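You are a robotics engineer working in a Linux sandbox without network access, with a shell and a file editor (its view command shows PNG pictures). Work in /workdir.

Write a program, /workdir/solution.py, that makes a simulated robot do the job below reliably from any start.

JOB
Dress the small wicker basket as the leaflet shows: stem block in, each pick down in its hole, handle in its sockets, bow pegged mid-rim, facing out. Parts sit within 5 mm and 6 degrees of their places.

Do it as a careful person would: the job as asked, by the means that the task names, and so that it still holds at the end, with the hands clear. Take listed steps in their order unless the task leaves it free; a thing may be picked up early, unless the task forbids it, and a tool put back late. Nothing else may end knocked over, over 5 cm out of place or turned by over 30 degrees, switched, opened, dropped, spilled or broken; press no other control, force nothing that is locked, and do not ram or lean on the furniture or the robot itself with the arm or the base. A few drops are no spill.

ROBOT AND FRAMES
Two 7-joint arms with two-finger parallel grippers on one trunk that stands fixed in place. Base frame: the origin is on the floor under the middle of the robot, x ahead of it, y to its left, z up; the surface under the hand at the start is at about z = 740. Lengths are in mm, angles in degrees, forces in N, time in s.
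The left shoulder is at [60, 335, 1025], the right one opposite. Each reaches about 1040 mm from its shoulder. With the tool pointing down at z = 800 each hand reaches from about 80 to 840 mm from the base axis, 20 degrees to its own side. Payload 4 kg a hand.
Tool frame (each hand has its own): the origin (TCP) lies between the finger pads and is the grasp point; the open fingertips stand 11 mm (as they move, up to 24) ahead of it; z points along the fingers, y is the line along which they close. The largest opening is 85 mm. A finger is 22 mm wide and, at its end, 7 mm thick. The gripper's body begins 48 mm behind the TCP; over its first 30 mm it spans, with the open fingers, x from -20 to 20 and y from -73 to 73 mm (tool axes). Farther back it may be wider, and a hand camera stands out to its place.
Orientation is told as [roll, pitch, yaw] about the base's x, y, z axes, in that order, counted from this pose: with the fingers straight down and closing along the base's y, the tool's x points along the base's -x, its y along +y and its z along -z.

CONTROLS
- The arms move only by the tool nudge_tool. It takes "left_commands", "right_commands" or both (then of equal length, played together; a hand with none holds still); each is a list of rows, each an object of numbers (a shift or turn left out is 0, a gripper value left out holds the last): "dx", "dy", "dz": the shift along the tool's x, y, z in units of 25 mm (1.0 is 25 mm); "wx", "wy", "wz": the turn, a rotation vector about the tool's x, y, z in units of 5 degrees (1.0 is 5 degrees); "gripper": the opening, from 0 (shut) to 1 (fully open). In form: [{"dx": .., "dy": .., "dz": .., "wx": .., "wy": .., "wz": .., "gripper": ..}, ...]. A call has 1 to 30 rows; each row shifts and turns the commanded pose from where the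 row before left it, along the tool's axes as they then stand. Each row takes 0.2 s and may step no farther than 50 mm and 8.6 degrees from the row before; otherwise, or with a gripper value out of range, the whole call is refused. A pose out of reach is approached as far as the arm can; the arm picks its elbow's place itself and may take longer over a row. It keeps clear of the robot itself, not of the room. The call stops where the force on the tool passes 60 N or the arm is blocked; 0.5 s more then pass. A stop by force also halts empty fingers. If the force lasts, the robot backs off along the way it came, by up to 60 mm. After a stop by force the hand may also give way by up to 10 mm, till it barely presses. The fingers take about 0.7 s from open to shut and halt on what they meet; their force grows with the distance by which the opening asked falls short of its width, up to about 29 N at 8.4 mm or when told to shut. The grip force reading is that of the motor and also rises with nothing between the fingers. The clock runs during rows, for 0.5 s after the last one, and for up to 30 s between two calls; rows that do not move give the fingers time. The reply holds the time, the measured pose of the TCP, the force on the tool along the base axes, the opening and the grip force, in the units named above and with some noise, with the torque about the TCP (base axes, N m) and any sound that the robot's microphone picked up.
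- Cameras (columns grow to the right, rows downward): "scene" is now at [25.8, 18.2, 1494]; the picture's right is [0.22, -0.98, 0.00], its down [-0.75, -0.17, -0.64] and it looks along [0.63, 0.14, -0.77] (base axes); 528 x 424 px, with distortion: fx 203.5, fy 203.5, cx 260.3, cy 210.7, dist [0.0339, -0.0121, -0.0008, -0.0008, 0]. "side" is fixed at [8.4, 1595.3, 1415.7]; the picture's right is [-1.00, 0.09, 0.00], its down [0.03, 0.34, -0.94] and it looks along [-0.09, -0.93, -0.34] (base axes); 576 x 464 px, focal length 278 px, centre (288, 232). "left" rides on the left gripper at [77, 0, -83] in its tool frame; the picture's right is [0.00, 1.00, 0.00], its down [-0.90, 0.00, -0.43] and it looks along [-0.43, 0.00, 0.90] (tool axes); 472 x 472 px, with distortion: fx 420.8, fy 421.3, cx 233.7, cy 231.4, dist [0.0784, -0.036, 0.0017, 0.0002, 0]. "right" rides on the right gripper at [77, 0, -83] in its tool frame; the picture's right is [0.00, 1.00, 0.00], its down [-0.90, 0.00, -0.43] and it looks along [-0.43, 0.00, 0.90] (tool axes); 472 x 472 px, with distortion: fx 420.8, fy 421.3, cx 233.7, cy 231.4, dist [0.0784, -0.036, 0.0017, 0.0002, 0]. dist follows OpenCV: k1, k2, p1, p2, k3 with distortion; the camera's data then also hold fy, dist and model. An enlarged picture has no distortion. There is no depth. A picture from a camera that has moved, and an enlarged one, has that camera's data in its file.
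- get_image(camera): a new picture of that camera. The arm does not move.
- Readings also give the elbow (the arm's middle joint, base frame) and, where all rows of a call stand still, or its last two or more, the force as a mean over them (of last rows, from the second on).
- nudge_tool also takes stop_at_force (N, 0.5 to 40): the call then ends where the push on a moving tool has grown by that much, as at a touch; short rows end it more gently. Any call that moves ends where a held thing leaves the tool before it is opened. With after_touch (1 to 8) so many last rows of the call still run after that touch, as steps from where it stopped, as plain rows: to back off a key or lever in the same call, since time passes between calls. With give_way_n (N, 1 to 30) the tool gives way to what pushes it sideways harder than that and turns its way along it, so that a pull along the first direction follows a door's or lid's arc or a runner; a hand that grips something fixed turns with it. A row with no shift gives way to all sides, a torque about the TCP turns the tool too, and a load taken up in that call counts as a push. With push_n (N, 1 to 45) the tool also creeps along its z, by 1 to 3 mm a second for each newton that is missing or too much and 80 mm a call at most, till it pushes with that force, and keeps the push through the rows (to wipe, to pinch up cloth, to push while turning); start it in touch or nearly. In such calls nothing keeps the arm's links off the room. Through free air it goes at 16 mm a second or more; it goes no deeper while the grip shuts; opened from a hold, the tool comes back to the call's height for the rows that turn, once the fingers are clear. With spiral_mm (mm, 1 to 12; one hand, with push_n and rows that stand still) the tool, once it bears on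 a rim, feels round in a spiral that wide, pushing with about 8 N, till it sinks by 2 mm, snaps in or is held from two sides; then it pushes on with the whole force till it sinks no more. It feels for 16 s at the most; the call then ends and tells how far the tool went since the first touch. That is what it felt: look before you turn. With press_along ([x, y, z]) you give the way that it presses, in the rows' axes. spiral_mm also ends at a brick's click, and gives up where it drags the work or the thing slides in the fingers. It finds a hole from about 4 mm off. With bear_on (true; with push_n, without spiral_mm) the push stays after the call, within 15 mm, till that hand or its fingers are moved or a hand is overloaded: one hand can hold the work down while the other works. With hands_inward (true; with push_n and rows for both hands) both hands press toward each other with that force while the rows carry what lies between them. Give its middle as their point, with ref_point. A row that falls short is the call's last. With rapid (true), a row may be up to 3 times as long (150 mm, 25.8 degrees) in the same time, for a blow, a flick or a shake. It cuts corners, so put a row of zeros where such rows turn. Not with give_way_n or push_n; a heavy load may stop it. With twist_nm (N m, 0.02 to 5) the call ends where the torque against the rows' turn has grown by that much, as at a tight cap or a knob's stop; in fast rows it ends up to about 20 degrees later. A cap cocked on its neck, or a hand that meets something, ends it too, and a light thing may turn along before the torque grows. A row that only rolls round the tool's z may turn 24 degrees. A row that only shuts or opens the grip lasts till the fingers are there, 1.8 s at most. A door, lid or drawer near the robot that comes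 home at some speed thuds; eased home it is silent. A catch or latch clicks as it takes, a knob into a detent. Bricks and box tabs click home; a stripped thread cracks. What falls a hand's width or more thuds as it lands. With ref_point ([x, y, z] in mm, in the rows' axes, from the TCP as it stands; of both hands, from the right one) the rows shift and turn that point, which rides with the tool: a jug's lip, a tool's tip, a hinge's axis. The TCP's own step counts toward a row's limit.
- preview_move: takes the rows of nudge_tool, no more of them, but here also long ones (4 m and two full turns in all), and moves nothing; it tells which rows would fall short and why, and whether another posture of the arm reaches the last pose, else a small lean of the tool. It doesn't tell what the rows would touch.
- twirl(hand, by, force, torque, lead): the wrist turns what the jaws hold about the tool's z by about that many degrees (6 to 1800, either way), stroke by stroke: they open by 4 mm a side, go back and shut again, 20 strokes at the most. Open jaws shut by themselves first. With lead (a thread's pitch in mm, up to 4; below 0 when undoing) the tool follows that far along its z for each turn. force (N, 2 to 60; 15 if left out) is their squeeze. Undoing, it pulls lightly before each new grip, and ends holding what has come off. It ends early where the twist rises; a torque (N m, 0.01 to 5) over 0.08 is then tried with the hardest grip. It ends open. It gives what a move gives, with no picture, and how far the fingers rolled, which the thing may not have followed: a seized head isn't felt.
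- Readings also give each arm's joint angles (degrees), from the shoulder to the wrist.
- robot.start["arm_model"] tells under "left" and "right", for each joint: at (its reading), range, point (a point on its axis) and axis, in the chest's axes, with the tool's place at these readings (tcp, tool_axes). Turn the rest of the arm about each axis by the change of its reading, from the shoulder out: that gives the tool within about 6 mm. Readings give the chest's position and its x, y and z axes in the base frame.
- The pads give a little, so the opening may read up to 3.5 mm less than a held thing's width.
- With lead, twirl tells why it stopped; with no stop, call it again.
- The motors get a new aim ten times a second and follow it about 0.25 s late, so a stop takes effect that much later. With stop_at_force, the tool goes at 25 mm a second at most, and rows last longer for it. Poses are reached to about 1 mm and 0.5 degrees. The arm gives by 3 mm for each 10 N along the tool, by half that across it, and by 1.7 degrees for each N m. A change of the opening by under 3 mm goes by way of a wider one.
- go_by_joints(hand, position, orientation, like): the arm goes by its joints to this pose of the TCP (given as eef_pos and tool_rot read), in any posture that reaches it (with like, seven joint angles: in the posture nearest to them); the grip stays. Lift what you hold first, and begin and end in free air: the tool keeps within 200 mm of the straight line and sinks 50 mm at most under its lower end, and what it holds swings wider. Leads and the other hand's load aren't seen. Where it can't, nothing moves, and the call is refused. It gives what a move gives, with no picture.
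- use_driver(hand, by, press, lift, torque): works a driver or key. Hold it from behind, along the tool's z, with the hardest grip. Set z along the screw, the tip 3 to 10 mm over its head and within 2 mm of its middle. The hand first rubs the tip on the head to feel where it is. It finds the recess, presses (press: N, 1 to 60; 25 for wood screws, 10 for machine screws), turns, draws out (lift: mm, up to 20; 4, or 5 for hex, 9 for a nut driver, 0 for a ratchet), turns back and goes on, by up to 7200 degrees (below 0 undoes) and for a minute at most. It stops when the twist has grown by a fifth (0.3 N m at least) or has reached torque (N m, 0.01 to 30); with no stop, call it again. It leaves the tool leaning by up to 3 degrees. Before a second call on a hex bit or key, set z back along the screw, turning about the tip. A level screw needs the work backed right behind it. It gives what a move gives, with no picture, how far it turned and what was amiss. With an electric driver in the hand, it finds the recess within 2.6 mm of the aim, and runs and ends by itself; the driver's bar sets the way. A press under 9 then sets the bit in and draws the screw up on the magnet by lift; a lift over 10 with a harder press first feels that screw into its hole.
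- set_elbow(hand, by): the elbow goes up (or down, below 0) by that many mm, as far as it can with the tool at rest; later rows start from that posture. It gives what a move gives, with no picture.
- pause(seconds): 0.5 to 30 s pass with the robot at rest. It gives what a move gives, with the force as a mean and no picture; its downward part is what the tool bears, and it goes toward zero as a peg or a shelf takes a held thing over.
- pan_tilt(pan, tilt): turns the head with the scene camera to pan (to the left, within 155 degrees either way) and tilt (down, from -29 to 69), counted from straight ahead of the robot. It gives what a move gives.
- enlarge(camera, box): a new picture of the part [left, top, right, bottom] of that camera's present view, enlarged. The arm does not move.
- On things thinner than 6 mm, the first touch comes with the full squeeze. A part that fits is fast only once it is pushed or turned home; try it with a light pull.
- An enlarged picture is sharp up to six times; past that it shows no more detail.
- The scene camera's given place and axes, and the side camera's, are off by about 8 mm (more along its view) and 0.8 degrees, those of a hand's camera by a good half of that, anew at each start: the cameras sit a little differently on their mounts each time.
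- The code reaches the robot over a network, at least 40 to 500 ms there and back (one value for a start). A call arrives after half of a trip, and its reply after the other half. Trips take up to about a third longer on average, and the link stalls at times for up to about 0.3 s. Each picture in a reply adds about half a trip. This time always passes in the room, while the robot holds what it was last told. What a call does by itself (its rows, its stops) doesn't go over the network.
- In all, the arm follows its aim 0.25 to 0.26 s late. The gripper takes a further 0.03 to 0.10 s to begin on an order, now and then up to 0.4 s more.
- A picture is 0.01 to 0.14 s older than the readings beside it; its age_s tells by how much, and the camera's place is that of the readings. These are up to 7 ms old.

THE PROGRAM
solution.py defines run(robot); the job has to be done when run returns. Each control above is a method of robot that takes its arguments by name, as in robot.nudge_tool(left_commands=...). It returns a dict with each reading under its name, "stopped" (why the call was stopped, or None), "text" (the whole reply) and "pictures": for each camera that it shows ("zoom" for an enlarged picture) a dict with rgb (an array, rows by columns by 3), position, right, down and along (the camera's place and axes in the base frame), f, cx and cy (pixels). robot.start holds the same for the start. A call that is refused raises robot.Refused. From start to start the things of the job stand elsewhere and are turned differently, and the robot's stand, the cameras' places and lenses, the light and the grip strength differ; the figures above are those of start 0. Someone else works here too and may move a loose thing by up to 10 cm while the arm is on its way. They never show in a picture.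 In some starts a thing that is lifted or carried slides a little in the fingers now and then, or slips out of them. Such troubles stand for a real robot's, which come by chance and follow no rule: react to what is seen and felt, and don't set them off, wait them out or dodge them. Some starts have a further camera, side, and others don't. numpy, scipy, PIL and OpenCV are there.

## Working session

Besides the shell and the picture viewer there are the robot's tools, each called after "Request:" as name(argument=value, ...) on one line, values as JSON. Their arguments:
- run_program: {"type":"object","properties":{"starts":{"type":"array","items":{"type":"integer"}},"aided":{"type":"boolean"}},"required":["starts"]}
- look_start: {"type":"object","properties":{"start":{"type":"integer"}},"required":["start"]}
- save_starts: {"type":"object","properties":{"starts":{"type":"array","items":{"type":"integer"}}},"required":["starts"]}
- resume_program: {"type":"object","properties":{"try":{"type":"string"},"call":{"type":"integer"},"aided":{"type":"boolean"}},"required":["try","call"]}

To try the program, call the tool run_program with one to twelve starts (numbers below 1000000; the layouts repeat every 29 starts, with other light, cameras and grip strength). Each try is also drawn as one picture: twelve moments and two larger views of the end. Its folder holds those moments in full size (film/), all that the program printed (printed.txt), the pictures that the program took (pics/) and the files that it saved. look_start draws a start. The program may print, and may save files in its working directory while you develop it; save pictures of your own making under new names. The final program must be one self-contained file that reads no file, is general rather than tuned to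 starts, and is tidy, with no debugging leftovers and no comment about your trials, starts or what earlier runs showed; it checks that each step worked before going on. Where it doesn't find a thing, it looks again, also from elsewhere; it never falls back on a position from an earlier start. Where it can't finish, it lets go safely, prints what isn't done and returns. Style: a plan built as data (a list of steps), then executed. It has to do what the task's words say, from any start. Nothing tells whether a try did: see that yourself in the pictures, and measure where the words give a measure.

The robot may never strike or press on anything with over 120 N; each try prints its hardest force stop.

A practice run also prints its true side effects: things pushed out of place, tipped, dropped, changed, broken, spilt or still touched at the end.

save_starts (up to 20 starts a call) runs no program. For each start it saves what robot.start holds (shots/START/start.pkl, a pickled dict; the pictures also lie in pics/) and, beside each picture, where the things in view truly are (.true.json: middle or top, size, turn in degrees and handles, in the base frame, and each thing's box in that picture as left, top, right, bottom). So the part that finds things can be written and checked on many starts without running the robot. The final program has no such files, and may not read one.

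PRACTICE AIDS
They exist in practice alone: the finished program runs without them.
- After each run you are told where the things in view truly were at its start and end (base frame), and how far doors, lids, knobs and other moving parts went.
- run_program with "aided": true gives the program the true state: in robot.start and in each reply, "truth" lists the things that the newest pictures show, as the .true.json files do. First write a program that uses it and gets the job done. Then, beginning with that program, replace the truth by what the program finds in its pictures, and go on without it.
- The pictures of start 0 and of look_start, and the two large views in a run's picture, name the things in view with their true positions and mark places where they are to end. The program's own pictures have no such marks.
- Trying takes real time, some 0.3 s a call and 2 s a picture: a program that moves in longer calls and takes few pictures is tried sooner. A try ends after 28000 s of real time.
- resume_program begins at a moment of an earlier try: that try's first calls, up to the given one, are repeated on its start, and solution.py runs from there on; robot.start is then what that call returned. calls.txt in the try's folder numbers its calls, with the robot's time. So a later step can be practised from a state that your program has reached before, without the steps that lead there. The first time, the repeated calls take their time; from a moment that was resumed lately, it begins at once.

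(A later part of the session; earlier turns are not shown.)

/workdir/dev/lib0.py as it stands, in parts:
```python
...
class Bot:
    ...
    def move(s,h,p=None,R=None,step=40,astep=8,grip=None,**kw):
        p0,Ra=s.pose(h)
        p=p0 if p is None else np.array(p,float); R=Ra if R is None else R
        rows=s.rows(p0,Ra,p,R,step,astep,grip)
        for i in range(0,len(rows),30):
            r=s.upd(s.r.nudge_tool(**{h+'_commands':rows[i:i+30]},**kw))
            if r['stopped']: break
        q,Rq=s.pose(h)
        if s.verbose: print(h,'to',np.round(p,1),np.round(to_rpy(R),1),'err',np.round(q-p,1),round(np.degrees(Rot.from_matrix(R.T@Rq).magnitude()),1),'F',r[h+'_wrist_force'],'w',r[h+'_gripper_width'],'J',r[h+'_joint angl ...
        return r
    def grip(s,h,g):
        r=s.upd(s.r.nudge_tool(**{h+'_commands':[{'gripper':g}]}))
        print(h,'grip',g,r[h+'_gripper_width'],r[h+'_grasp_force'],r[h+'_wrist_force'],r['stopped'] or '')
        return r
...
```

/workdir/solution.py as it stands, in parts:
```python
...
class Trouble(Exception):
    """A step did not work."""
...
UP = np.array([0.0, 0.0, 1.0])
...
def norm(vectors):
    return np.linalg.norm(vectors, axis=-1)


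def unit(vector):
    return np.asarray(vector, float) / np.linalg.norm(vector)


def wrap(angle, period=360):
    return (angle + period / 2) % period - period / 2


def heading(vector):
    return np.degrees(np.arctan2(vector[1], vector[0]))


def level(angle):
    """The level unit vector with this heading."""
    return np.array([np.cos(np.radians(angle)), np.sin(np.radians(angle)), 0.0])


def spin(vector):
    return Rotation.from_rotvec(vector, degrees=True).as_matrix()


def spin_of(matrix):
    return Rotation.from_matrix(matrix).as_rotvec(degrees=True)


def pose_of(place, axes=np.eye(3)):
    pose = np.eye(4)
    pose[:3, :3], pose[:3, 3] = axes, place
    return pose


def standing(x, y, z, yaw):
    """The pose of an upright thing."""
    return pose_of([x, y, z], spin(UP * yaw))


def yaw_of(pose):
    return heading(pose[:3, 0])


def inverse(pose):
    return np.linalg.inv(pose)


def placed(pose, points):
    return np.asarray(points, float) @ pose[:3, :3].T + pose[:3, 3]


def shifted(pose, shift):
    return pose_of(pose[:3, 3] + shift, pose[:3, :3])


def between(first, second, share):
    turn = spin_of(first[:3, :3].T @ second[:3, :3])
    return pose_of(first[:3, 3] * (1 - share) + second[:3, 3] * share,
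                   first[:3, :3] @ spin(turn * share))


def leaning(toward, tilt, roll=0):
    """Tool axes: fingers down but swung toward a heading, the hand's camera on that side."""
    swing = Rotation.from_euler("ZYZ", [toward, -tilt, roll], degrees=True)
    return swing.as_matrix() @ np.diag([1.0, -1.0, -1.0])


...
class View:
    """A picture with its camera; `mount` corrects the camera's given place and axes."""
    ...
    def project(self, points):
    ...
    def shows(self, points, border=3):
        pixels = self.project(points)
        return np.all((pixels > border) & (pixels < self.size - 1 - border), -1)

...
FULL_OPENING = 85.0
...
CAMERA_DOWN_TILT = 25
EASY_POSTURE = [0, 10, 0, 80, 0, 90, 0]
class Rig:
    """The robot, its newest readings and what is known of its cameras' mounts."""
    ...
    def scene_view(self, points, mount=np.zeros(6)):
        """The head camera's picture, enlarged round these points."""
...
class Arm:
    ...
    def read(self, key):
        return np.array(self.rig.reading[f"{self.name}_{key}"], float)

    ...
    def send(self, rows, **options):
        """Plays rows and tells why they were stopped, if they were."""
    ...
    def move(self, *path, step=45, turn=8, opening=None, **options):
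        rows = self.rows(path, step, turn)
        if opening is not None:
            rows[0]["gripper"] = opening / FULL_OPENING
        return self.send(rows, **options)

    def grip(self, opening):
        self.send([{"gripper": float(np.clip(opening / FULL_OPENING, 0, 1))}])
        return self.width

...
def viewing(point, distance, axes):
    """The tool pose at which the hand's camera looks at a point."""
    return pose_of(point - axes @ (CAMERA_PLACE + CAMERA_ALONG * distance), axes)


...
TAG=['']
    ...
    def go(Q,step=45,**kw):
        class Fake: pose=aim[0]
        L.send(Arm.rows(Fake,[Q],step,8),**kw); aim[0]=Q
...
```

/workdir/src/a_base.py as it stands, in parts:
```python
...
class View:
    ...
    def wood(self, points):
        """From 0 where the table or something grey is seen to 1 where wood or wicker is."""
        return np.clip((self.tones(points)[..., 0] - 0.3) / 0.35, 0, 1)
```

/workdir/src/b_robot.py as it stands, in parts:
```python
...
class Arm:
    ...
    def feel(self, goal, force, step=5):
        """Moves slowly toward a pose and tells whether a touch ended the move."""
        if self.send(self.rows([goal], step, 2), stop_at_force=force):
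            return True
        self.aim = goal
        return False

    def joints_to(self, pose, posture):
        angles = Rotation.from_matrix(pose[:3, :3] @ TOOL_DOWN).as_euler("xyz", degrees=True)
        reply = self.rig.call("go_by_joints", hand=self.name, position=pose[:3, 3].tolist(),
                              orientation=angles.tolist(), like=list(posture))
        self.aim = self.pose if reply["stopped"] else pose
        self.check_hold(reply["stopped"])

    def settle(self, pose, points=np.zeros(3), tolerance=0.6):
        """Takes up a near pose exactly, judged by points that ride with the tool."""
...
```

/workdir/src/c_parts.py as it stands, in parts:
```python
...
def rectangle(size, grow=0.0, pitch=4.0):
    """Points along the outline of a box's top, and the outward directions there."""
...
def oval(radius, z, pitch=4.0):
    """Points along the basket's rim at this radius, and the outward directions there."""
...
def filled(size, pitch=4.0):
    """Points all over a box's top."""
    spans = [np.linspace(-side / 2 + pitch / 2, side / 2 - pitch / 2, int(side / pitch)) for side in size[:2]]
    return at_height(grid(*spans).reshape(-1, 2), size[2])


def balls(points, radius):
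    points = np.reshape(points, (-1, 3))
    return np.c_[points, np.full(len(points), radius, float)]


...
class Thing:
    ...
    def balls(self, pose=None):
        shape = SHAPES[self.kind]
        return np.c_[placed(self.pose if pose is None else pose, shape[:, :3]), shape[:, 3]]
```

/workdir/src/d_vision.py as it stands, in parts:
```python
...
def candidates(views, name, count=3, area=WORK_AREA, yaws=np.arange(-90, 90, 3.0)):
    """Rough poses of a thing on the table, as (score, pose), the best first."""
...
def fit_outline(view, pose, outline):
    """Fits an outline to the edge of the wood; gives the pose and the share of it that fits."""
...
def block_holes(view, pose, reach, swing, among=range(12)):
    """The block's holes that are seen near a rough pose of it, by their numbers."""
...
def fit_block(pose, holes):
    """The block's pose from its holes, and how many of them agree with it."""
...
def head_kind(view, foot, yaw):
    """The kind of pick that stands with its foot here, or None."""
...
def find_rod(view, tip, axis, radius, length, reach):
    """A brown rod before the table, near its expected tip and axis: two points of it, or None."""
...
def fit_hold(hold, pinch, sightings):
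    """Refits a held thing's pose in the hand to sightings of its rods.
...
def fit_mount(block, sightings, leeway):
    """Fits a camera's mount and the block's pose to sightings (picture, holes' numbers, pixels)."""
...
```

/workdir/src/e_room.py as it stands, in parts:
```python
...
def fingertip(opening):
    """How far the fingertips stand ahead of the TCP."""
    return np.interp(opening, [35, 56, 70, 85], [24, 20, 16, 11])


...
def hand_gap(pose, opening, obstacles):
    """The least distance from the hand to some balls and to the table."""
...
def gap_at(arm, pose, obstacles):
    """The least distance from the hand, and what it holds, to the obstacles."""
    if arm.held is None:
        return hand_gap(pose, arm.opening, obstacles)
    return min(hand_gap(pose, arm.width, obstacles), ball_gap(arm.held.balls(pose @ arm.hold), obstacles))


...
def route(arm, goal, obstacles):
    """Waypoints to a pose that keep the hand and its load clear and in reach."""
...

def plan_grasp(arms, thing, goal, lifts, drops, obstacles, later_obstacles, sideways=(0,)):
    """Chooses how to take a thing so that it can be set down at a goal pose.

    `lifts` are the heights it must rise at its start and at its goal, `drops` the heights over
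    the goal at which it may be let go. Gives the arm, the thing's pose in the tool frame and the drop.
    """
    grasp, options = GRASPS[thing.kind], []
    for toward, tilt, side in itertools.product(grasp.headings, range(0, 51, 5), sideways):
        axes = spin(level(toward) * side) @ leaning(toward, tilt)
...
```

```bash
cd /workdir && python - <<'E'
s=open('src/e_room.py').read()
a=s.index('def plan_grasp')
s=s[:a]+'''def plan_grasp(arms, thing, goals, lifts, drops, obstacles, sideways=(0,)):
    """Chooses how to take a thing so that it can be set down at one of the goal poses.

    `lifts` are the heights it must rise at its start and at its goal, `drops` the heights over the
    goal at which it may be let go. Gives the arm, the thing's pose in the tool frame, goal and drop.
    """
    grasp, options = GRASPS[thing.kind], []
    for goal, toward, tilt, side in itertools.product(goals, grasp.headings, range(0, 51, 5), sideways):
        axes = spin(level(toward) * side) @ leaning(toward, tilt)
        tool = pose_of(grasp.point - axes[:, 2] * grasp.ahead, axes)
        start, end = thing.pose @ tool, goal @ tool
        poses = (start, shifted(start, UP * lifts[0]), end, shifted(end, UP * lifts[1]))
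        reaches = [min(60, *map(arm.reach, poses)) for arm in arms]
        if max(reaches) < 0:
            continue
        gap = min(hand_gap(shifted(start, UP * rise), grasp.width + 16, obstacles) for rise in (0, 15, 35))
        if gap < 2:
            continue
        for drop in drops:
            tight = min(hand_gap(shifted(end, UP * (drop + rise)), width, obstacles)
                        for rise, width in ((0, grasp.width), (0, grasp.width + 6), (15, grasp.width + 6)))
            if tight > -1:
                score = (0.5 * min(gap, 10) + 1.5 * min(tight, 3) + 0.12 * max(reaches) - 0.4 * drop
                         - 0.05 * abs(tilt - 10) - 0.15 * abs(side))
                options.append((score, arms[np.argmax(reaches)], inverse(tool), goal, drop))
            if tight > 3:
                break
    if not options:
        raise Trouble(f"no way to take the {thing.kind} and set it down")
    return max(options, key=lambda option: option[0])[1:]


def plan_look(arm, point, distance, toward, obstacles):
    """A pose from which the hand's camera looks down on a point, as steeply as the reach allows."""
    options = []
    for swing, tilt, extra in itertools.product(range(-90, 91, 15), (25, 15, 35, 45, 5), (0, 40, -30)):
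        pose = viewing(point, distance + extra, leaning(toward + swing, tilt))
        cost = abs(swing) / 3 + 2.5 * abs(tilt - CAMERA_DOWN_TILT) + abs(extra) / 3
        options.append((cost, pose))
    for _, pose in sorted(options, key=lambda option: option[0]):
        if arm.reach(pose) > 12 and gap_at(arm, pose, obstacles) > 15:
            return pose
    raise Trouble(f"the {arm.name} camera cannot be brought over {np.round(point)}")


def plan_touch(arm, point, obstacles):
    """A pose at which the shut fingers' lowest edge lies on a point."""
    options = []
    for toward, tilt in itertools.product(range(-90, 91, 15), range(0, 46, 5)):
        axes = leaning(toward, tilt)
        pose = pose_of(point - axes @ [-min(tilt, 9), 0, fingertip(0)], axes)
        reach = min(arm.reach(pose), arm.reach(shifted(pose, UP * 60)))
        gap = min(hand_gap(shifted(pose, UP * rise), 0, obstacles) for rise in (-4, 25))
        turn = norm(spin_of(arm.aim[:3, :3].T @ axes))
        if reach > 0 and gap > 0:
            options.append((min(gap, 8) + 0.1 * min(reach, 30) - 0.15 * tilt - 0.02 * turn, pose))
    if not options:
        raise Trouble(f"the fingers cannot be brought to {np.round(point)}")
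    return max(options, key=lambda option: option[0])[1]


def plan_showing(arm, tip, length, spots, backdrop, obstacles):
    """Up to three poses that show a held rod to the head camera from different sides."""
    rod = tip + UP * np.linspace(-12, length, 6)[:, None]

    def shown(pose):
        if arm.reach(pose) < 15:
            return False
        points = placed(pose @ arm.hold, rod)
        side = unit(np.cross(points[-1] - points[0], backdrop.place - points[0]))
        around = points[:, None] + side * np.arange(-20, 21, 4)[:, None]
        if not backdrop.shows(around).all() or backdrop.wood(around).mean() > 0.06:
            return False
        sights = points[[1, -1], None] + unit(backdrop.place - points[0]) * np.arange(20, 420, 15)[:, None]
        return hand_gap(pose, arm.width, balls(sights, 0)) > 6 and gap_at(arm, pose, obstacles) > 12

    upright = inverse(arm.hold)[:3, :3]
    best = (-1, [])
    for spot in spots:
        facing = heading(spot - (arm.shoulder + backdrop.place) / 2)
        poses = {}
        for swing, share in itertools.product(range(-90, 91, 15), (0.3, 0, 0.65, 1)):
            toward = facing + swing
            tilted = spin(UP * (toward - heading(upright[:, 1]) - 90)) @ upright
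            axes = between(pose_of(spot, leaning(toward, 0)), pose_of(spot, tilted), share)[:3, :3]
            pose = pose_of(spot - axes @ placed(arm.hold, tip), axes)
            if swing not in poses and shown(pose):
                poses[swing] = pose
        for first, last in itertools.combinations(sorted(poses), 2):
            middle = min(poses, key=lambda swing: abs(2 * swing - first - last))
            score = min(last - first, 120) - 0.1 * (abs(first) + abs(last)) - 0.2 * abs(2 * middle - first - last)
            if score > best[0]:
                best = (score, [poses[swing] for swing in sorted({first, middle, last})])
        if best[0] > 100:
            break
    if best[0] < 35:
        raise Trouble(f"the {arm.held.kind} cannot be shown to the head camera")
    return best[1][::1 if arm.side > 0 else -1]
'''
open('src/e_room.py','w').write(s)
E
cat > src/f_job.py <<'E'


# ---------------------------------------------------------------- the job

OUTLINES = {"basket": oval(61.5, RIM_TOP - 6), "rack": rectangle(RACK),
            "holder": rectangle(HOLDER), "stand": rectangle(STAND)}
CALIBRATION_VIEWS = [(0, 25, 330, 0, 0), (-55, 25, 330, 50, 30), (55, 25, 330, -40, -30),
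                     (25, 48, 340, 0, 0), (-25, 5, 340, 0, 0), (0, 25, 440, 70, -50)]


def note(*words):
    pass


class Job:
    def __init__(self, robot):
        self.rig = Rig(robot)
        self.arms = self.rig.arms
        self.things = []
        self.survey_views = []
        self.block = self.basket = self.handle = self.bow = None
        self.holder = self.stand = None
        self.backdrop = None
        self.filled = {}

    # ---- moving about

    def obstacles(self, *ignored):
        held = [arm.held for arm in self.arms]
        return np.vstack([np.zeros((0, 4))] + [thing.balls() for thing in self.things
                                               if thing not in ignored and thing not in held])

    def add(self, kind, pose):
        self.things.append(Thing(kind, pose))
        return self.things[-1]

    def nearest_arm(self, point):
        return min(self.arms, key=lambda arm: norm(arm.shoulder - point))

    def park(self, arm):
        if norm(arm.aim[:3, 3] - arm.rest[:3, 3]) > 20:
            arm.move(*route(arm, arm.rest, self.obstacles()))

    def travel(self, arm, pose):
        for other in self.arms:
            if other is not arm:
                self.park(other)
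        arm.move(*route(arm, pose, self.obstacles()), step=30 if arm.held else 45)

    def look(self, arm, point, distance, toward=0.0, zoom=1):
        if arm.held is None and arm.opening < FULL_OPENING:
            arm.grip(FULL_OPENING)
        self.travel(arm, plan_look(arm, point, distance, toward, self.obstacles()))
        arm.send([{"dx": 0.0}])
        return arm.view(zoom)

    # ---- finding the things

    def get_ready(self):
        for arm in self.arms:
            arm.move(shifted(arm.aim, UP * max(0, arm.rest[2, 3] - 20 - arm.aim[2, 3])))
        for arm in self.arms:
            arm.joints_to(arm.rest, EASY_POSTURE)

    def survey(self):
        """Pictures of the whole work area from the head."""
        for arm in self.arms:
            self.park(arm)
        (near, far), (right, left) = WORK_AREA
        edges = np.linspace(right, left, 4)
        self.survey_views = [self.rig.scene_view([(near, y, TABLE) for y in sides]
                                                 + [(far, y, TABLE + 110) for y in sides])
                             for sides in zip(edges, edges[1:])]

    def rough_poses(self, kind, count=3):
        views = [View(view.picture, self.arms[0].scene_mount) for view in self.survey_views]
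        yaws = np.arange(-36, 37, 6.0) if kind == "stand" else np.arange(-90, 90, 3.0)
        return [pose for _, pose in candidates(views, kind, count, yaws=yaws)]

    def calibrate(self):
        """Finds the block and learns on its holes how the cameras really sit."""
        self.survey()
        for rough in self.rough_poses("block"):
            arm = self.nearest_arm(rough[:3, 3])
            view = self.look(arm, placed(rough, UP * BLOCK[2]), 360, yaw_of(rough))
            pose, count = fit_block(rough, block_holes(view, rough, 50, 8))
            if count >= 8:
                break
        else:
            raise Trouble("the stem block is not to be seen")
        for arm in (arm, *[other for other in self.arms if other is not arm]):
            pose = self.calibrate_arm(arm, pose)
        self.block = self.add("block", standing(*pose[:2, 3], TABLE, yaw_of(pose)))

    def calibrate_arm(self, arm, block):
        def sighting(view):
            holes = block_holes(view, block, 30, 3)
            if fit_block(block, holes)[1] < max(5, len(holes)):
                return []
            return [(view.picture, list(holes), view.project(list(holes.values())))]

        sightings = []
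        top = placed(block, UP * BLOCK[2])
        facing = heading(top - arm.shoulder) / 2
        for swing, tilt, distance, x, y in CALIBRATION_VIEWS:
            poses = [viewing(top + [x, y, 0], distance, leaning(facing + swing * share + arm.side * -turn, tilt + lean))
                     for lean in (0, 10, -10) for share, turn in ((1, 0), (1, 20), (0.5, 20), (0, 30))]
            poses = [shifted(pose, UP * max(0, TABLE + 255 - pose[2, 3])) for pose in poses]
            poses = [pose for pose in poses if arm.reach(pose) > 10]
            if poses:
                self.travel(arm, poses[0])
                arm.send([{"dx": 0.0}])
                sightings += sighting(arm.view())
        if len(sightings) < 4:
            raise Trouble("too few views of the block's holes")
        mount, block, scatter = fit_mount(block, sightings, np.array([5, 5, 5, .5, .5, .5, 50, 50, 3, 10]))
        note("calibrated", arm.name, len(sightings), mount, block[:3, 3], yaw_of(block), scatter)
        if scatter > 0.6:
            raise Trouble("the views of the block do not agree")
        arm.mount = mount
        self.park(arm)
        sightings = sighting(self.rig.scene_view(placed(block, rectangle(BLOCK, 25)[0])))
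        if not sightings:
            raise Trouble("the head camera does not show the block's holes")
        arm.scene_mount, _, scatter = fit_mount(block, sightings, np.array([8, 8, 14, .8, .8, .8] + [0.01] * 4))
        note("scene", arm.scene_mount, scatter, len(sightings[0][1]))
        return block

    def outline_pose(self, arm, kind, rough, distance):
        """Looks down on a thing's rough place and fits its outline; None where it is not there."""
        for _ in range(2):
            outline = OUTLINES[kind]
            toward = wrap(yaw_of(rough), 180)
            view = self.look(arm, placed(rough, UP * outline[0][0, 2]), distance, toward)
            pose, share = fit_outline(view, rough, outline)
            note(kind, pose[:3, 3], yaw_of(pose), share)
            if share > 0.5 and norm(pose[:2, 3] - rough[:2, 3]) < 15:
                return pose, view
            area = [(middle - 150, middle + 150) for middle in rough[:2, 3]]
            rough = candidates([view], kind, 1, area, yaw_of(rough) + np.arange(-45, 46, 3.0))[0][1]
        return None, None

    def find(self, kind, distance, count=1):
        found = []
        for rough in self.rough_poses(kind, count + 2):
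            pose, view = self.outline_pose(self.nearest_arm(rough[:3, 3]), kind, rough, distance)
            if pose is not None:
                found.append((self.add(kind, pose), view))
            if len(found) == count:
                return found
        raise Trouble(f"the {kind} is not to be seen")

    def find_racks(self):
        for rack, view in self.find("rack", 420, 2):
            for foot in placed(rack.pose, RACK_HOLES):
                kind, certainty = head_kind(view, foot, yaw_of(rack.pose))
                note(kind, certainty)
                if certainty > 0.3:
                    self.add(kind, standing(*foot, yaw_of(rack.pose)))

    def find_handle(self):
        self.holder = self.find("holder", 450)[0][0]
        self.handle = self.add("handle", shifted(self.holder.pose, UP * HANDLE_IN_HOLDER))

    def find_bow(self):
        self.stand = self.find("stand", 370)[0][0]
        self.bow = self.add("bow", shifted(self.stand.pose, UP * BOW_ON_STAND))

    def find_basket(self):
        self.basket = self.find("basket", 340)[0][0]

    def locate_basket(self, arm):
        pose, _ = self.outline_pose(arm, "basket", self.basket.pose, 340)
        if pose is None:
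            raise Trouble("the basket is not to be seen")
        self.basket.pose = pose

    def locate_block(self, arm, reach=100):
        rough = self.block.pose
        view = self.look(arm, placed(rough, UP * BLOCK[2]), 340, yaw_of(rough))
        pose, count = fit_block(rough, block_holes(view, rough, reach, 10))
        note("block", pose[:3, 3], yaw_of(pose), count)
        if count < 8:
            raise Trouble("the stem block is not to be seen")
        self.block.pose = pose

    # ---- handling

    def take(self, arm, thing, hold, lift):
        grasp = GRASPS[thing.kind]
        tool = thing.pose @ inverse(hold)
        self.travel(arm, shifted(tool, UP * 60))
        arm.grip(grasp.width + 16)
        arm.move(shifted(tool, UP * 35), step=15)
        if arm.feel(tool, 6):
            arm.move(shifted(tool, UP * 60))
            raise Trouble(f"the fingers met something on their way to the {thing.kind}")
        arm.settle(tool, tolerance=1.0)
        width = arm.grip(grasp.width - grasp.squeeze)
        note("gripped", thing.kind, width, arm.read("grasp_force"), arm.read("wrist_force"))
        if not 0.6 * grasp.width < width < grasp.width + 6:
            arm.grip(grasp.width + 16)
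            arm.move(shifted(tool, UP * 60))
            raise Trouble(f"the fingers did not get the {thing.kind}")
        arm.held, arm.hold = thing, inverse(arm.pose) @ thing.pose
        arm.move(shifted(tool, UP * 36), step=8)
        arm.move(shifted(tool, UP * lift), step=25)

    def release(self, arm, rise):
        thing, width = arm.held, GRASPS[arm.held.kind].width
        arm.held = None
        arm.grip(width + 6)
        arm.send([{"dx": 0.0}] * 2)
        arm.move(shifted(arm.aim, UP * rise), step=15)
        return thing

    def measure_hold(self, arm, tips, radius, length):
        """Shows a held thing's rods to the head camera and corrects its pose in the hand."""
        spots = [placed(self.basket.pose, [-ahead, aside * arm.side, 30])
                 for aside in (40, 90, 0, -50) for ahead in (160, 135, 200)]
        backdrop = View(self.backdrop.picture, arm.scene_mount)
        sightings = []
        for tip in tips:
            for pose in plan_showing(arm, tip, length, spots, backdrop, self.obstacles()):
                self.travel(arm, pose)
                arm.send([{"dx": 0.0}])
                thing = arm.pose @ arm.hold
                view = self.rig.scene_view(placed(thing, [tip - UP * 40, tip + UP * (length + 30)]), arm.scene_mount)
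                view.cast = backdrop.cast
                seen = find_rod(view, placed(thing, tip), thing[:3, 2], radius, length, 22)
                if seen:
                    sightings.append((arm.pose, view.place, tip, seen))
        if len(sightings) < 2 * len(tips):
            raise Trouble(f"the held {arm.held.kind} is not to be seen")
        hold, misfit = fit_hold(arm.hold, np.array(GRASPS[arm.held.kind].point, float), sightings)
        change = inverse(arm.hold) @ hold
        note("hold", len(sightings), placed(change, tips) - tips, spin_of(change[:3, :3]), misfit)
        arm.hold = hold

    def touch(self, arm, point, ignored, force=5):
        """Presses lightly on a thing's top with the shut fingers; gives how far over the point it is."""
        pose = plan_touch(arm, point, self.obstacles(ignored))
        self.travel(arm, shifted(pose, UP * 45))
        arm.grip(0)
        arm.move(shifted(pose, UP * 30), step=15)
        met = arm.feel(shifted(pose, UP * -12), force, step=4)
        height = arm.pose[2, 3] - pose[2, 3] if met else -np.inf
        note("touch", height, arm.read("wrist_force"))
        arm.move(shifted(pose, UP * 70), step=20)
        return height

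    # ---- the steps

    def seat_block(self):
        block = self.block
        arm, hold, _, drop = plan_grasp(self.arms, block, [shifted(self.basket.pose, UP * BASKET_FLOOR)],
                                        (60, 120), range(20, 46, 2), self.obstacles(block))
        self.locate_basket(arm)
        self.locate_block(arm)
        self.take(arm, block, hold, 60)
        seat = shifted(self.basket.pose, UP * BASKET_FLOOR)
        tool = seat @ inverse(arm.hold)
        self.travel(arm, shifted(tool, UP * 120))
        arm.move(shifted(tool, UP * (drop + 15)), step=15)
        arm.feel(shifted(tool, UP * drop), 6)
        arm.settle(arm.aim)
        block.pose = seat
        self.release(arm, 90)
        self.locate_block(arm, 15)
        note("seated", (inverse(seat) @ block.pose)[:3, 3], yaw_of(inverse(seat) @ block.pose))
        for other in self.arms:
            self.park(other)
        self.backdrop = self.rig.scene_view(placed(self.basket.pose, [(x, y, 0) for x in (-290, 0) for y in (-200, 200)]))

    def locate_hole(self, arm, number):
        rough = self.block.pose
        view = self.look(arm, placed(rough, BLOCK_HOLES[number]), 340, yaw_of(rough))
        empty = [index for index in range(12) if index not in self.filled]
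        holes = block_holes(view, rough, 5, 0, empty)
        if number not in holes:
            raise Trouble("the hole is not to be seen")
        note("hole", number, len(holes), holes[number] - placed(rough, BLOCK_HOLES[number]))
        return standing(*(holes[number] - UP * HOLE_DEPTH), yaw_of(rough))

    def plant(self, number):
        kind = LEAFLET[number]
        seat = self.block.pose @ pose_of(BLOCK_HOLES[number] - UP * HOLE_DEPTH)
        pick = min((thing for thing in self.things if thing.kind == kind and not thing.done),
                   key=lambda thing: norm(thing.pose[:3, 3] - seat[:3, 3]))
        carry = TABLE + RIM_TOP + 18
        arm, hold, _, drop = plan_grasp(self.arms, pick, [seat], (70, carry - seat[2, 3]),
                                        range(0, 25, 3), self.obstacles(pick))
        tool = inverse(hold)
        note("plant", number, kind, arm.name, "az", heading(tool[:3, 1]) + 90, "tilt", np.degrees(np.arccos(-tool[2, 2])), "drop", drop)
        seat = self.locate_hole(arm, number)
        self.take(arm, pick, hold, 70)
        self.measure_hold(arm, np.zeros((1, 3)), 3, 75)
        tool, tip = seat @ inverse(arm.hold), arm.hold[:3, 3]
        self.travel(arm, shifted(tool, UP * (carry - seat[2, 3])))
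        arm.move(shifted(tool, UP * (HOLE_DEPTH + 6)), step=15)
        arm.settle(shifted(tool, UP * (HOLE_DEPTH + 3)), tip)
        note("settled", placed(arm.pose, tip) - seat[:3, 3])
        met = arm.feel(shifted(tool, UP * (drop - 3 * (drop == 0))), 4, step=3)
        note("in", met, placed(arm.pose, tip) - seat[:3, 3], arm.read("wrist_force"))
        if placed(arm.pose, tip)[2] - seat[2, 3] > HOLE_DEPTH - 7:
            raise Trouble("the stem missed its hole")
        pick.pose, pick.done, self.filled[number] = seat, True, pick
        self.release(arm, 60)
        self.touch(arm, placed(seat, UP * LENGTHS[kind]), pick)

    def fit_handle(self):
        handle = self.handle
        seats = [self.basket.pose @ standing(0, 0, SOCKETS[0, 2] - SOCKET_DEPTH, yaw) for yaw in (-90, 90)]
        arm, hold, seat, _ = plan_grasp(self.arms, handle, seats, (50, 100), (0,), self.obstacles(handle),
                                        sideways=range(-40, 41, 10))
        relative = inverse(self.basket.pose) @ seat
        self.locate_basket(arm)
        for socket in placed(self.basket.pose, SOCKETS):
            self.look(arm, socket, 290, yaw_of(self.basket.pose), 3)
        self.take(arm, handle, hold, 50)
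        tips = np.array([(HANDLE_SPAN, 0, 0), (-HANDLE_SPAN, 0, 0)])
        self.measure_hold(arm, tips, 4.5, 26)
        seat = self.basket.pose @ relative
        tool, tips = seat @ inverse(arm.hold), placed(arm.hold, tips)
        self.travel(arm, shifted(tool, UP * 100))
        arm.move(shifted(tool, UP * (SOCKET_DEPTH + 10)), step=15)
        arm.settle(shifted(tool, UP * (SOCKET_DEPTH + 4)), tips)
        note("settled", placed(arm.pose, tips) - placed(tool, tips))
        met = arm.feel(shifted(tool, UP * -8), 6, step=3)
        note("in", met, placed(arm.pose, tips) - placed(tool, tips), arm.read("wrist_force"))
        handle.pose = seat
        self.release(arm, 60)

    def peg_bow(self):
        bow = self.bow
        relative = pose_of([-RIM_RADIUS, 0, RIM_TOP])
        arm, hold, _, _ = plan_grasp(self.arms, bow, [self.basket.pose @ relative], (70, 70), (0,), self.obstacles(bow))
        tool = inverse(hold)
        note("bow", arm.name, "az", heading(tool[:3, 1]) + 90, "tilt", np.degrees(np.arccos(-tool[2, 2])))
        self.take(arm, bow, hold, 70)
        arm.view()
        seat = self.basket.pose @ relative
        tool = seat @ inverse(arm.hold)
        self.travel(arm, shifted(tool, UP * 70))
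        self.rig.scene_view(placed(seat, [(0, -60, -40), (0, 60, 110)]))
        arm.settle(shifted(tool, UP * 58))
        met = arm.feel(shifted(tool, UP * -8), 8, step=4)
        note("in", met, arm.pose[:3, 3] - tool[:3, 3], arm.read("wrist_force"))
        bow.pose = seat
        self.release(arm, 60)

    def finish(self):
        for arm in self.arms:
            self.park(arm)
        self.rig.scene_view(placed(self.basket.pose, [(0, -170, 0), (0, 170, 280)]))
E
cat > dev/log.py <<'E'


import pickle, traceback, time
LOG=[]; TAG=['']; RIG=[None]
OUT=open('out.txt','w')
def note(*w):
    t=RIG[0].reading.get('time_s',0) if RIG[0] else 0
    print('%4.0f'%t,*[('%.2f'%x if isinstance(x,float) else str(x).replace('\n','')) for x in w],file=OUT,flush=True)
_pic=Rig.picture
def _logged(self,camera,box=None):
    p=_pic(self,camera,box)
    LOG.append(dict(cam=camera,box=box,pic=p,pose={a.name:a.pose for a in self.arms},truth=self.reading.get('truth'),tag=TAG[0],t=self.reading.get('time_s'),
       mount={a.name:(a.mount.copy(),a.scene_mount.copy()) for a in self.arms},hold={a.name:(a.held.kind,a.hold.copy()) for a in self.arms if a.held}))
    return p
Rig.picture=_logged
_call=Rig.call
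def _called(self,control,**k):
    RIG[0]=self
    r=_call(self,control,**k)
    st=r.get('stopped')
    if st and 'as much as was asked' not in st: note('STOP',control,st)
    for key in r:
        if 'sound' in key or 'heard' in key: note('SOUND',key,r[key])
    return r
Rig.call=_called
def save(): pickle.dump(LOG,open('log.pkl','wb'))
def truth(rig,name): return [t for t in rig.reading.get('truth') or [] if name in t['name']]
np.set_printoptions(precision=1,suppress=True,linewidth=170)
E
cat > dev/e10.py <<'E'

def run(robot):
    job=Job(robot)
    plan=[(job.get_ready,),(job.calibrate,),(job.find_racks,),(job.find_handle,),(job.find_bow,),(job.find_basket,),(job.seat_block,)]
    plan+=[(job.plant,i) for i in (2,3,1,4,0,5,7,10,6,11,9,8)]+[(job.fit_handle,),(job.peg_bow,),(job.finish,)]
    try:
        for f,*a in plan:
            TAG[0]=f.__name__+str(a); note('==',TAG[0]); f(*a)
    except Exception:
        note(traceback.format_exc()[-900:])
    save()
E
cat src/*.py dev/log.py dev/e10.py > solution.py; python -c "exec(open('solution.py').read())"; rm -f out.txt
```

```text
(no output)
```

Request:
run_program(starts=[0], aided=true)

```text
start 0: the program ran to its end; ended at 127 s after 80 calls; force stops 0; side effects: none; picture: runs/013_start0/film.png
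truly, at the start (base frame, mm): small wicker basket middle [623.0, 144.0, 795.0], turned -87.0 degrees; drilled stem block middle [488.0, 193.0, 762.0], turned -90.0 degrees; red berry pick middle [495.0, -141.0, 827.0], turned -90.0 degrees; cotton boll pick middle [420.0, 383.0, 825.0], turned -90.0 degrees; yellow star pick middle [421.0, -64.0, 833.0], turned -90.0 degrees; yellow star pick middle [496.0, 460.0, 833.0], turned -90.0 degrees; cotton boll pick middle [420.0, -141.0, 825.0], turned -90.0 degrees; red berry pick middle [421.0, 459.0, 827.0], turned -90.0 degrees; eucalyptus pick middle [494.0, 383.0, 835.0], turned -90.0 degrees; willow leaf pick middle [569.0, -64.0, 853.0], turned -90.0 degrees; willow leaf pick middle [569.0, 460.0, 853.0], turned -90.0 degrees; willow leaf pick middle [569.0, -140.0, 853.0], turned -90.0 degrees; willow leaf pick middle [569.0, 385.0, 853.0], turned -90.0 degrees; eucalyptus pick middle [494.0, -65.0, 835.0], turned -90.0 degrees; twisted basket handle middle [555.0, 558.0, 849.0], turned 0.0 degrees; pegged gingham bow middle [539.0, -238.0, 826.0], turned -90.0 degrees
truly, at the end (base frame, mm): small wicker basket middle [623.0, 144.0, 795.0], turned -87.0 degrees; drilled stem block middle [426.0, 211.0, 762.0], turned -89.0 degrees; red berry pick middle [495.0, -141.0, 827.0], turned -90.0 degrees; cotton boll pick middle [420.0, 383.0, 825.0], turned -90.0 degrees; yellow star pick middle [421.0, -64.0, 833.0], turned -90.0 degrees; yellow star pick middle [496.0, 460.0, 833.0], turned -90.0 degrees; cotton boll pick middle [420.0, -141.0, 825.0], turned -90.0 degrees; red berry pick middle [421.0, 459.0, 827.0], turned -90.0 degrees; eucalyptus pick middle [494.0, 383.0, 835.0], turned -90.0 degrees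; willow leaf pick middle [569.0, -64.0, 853.0], turned -90.0 degrees; willow leaf pick middle [569.0, 460.0, 853.0], turned -90.0 degrees; willow leaf pick middle [569.0, -140.0, 853.0], turned -90.0 degrees; willow leaf pick middle [569.0, 385.0, 853.0], turned -90.0 degrees; eucalyptus pick middle [494.0, -65.0, 835.0], turned -90.0 degrees; twisted basket handle middle [555.0, 558.0, 849.0], turned 0.0 degrees; pegged gingham bow middle [539.0, -238.0, 826.0], turned -90.0 degrees
```

```bash
cd /workdir; cat runs/013*/out.txt
```

```text
   0 == get_ready[]
  15 == calibrate[]
  42 calibrated left 5 [ 1.3 -2.5 -3.8 -0.2  0.   0.3] [487.5 193.  738.8] -0.33 0.13
  46 scene [-6.4 -3.4 -7.4  0.1  0.3  0.1] 0.10 12
  69 calibrated right 6 [-5.6 -0.4 -0.3 -0.2 -0.   0.3] [488.1 191.9 739.8] -0.23 0.14
  73 scene [-4.1 -4.5 -7.8  0.1  0.2  0. ] 0.09 12
  73 == find_racks[]
  80 rack [ 495.2 -102.6  740. ] -0.19 0.64
  86 rack [494.6 422.5 740. ] -0.19 0.65
  86 cotton 1.00
  86 star 0.87
  86 berry 1.00
  86 eucalyptus 1.00
  86 willow 0.97
  86 willow 1.00
  86 cotton 1.00
  86 berry 0.98
  86 eucalyptus 0.97
  86 star 0.74
  86 willow 0.98
  86 willow 0.99
  86 == find_handle[]
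  91 holder [554.5 555.2 740. ] -0.22 0.53
  91 == find_bow[]
  98 stand [ 545.4 -235.8  740. ] -0.13 0.90
  98 == find_basket[]
 107 basket [622.3 144.5 740. ] 2.81 1.00
 107 == seat_block[]
 115 basket [622.8 143.3 740. ] 2.92 0.99
 118 block [488.1 192.  740. ] -0.22 12
 127 Traceback (most recent call last):  File "solution.py", line 1264, in run    TAG[0]=f.__name__+str(a); note('==',TAG[0]); f(*a)                                                 ~^^^^  File "solution.py", line 1133, in seat_block    self.take(arm, block, hold, 60)    ~~~~~~~~~^^^^^^^^^^^^^^^^^^^^^^  File "solution.py", line 1070, in take    raise Trouble(f"the fingers met something on their way to the {thing.kind}")<run_path>.Trouble: the fingers met something on their way to the block
```

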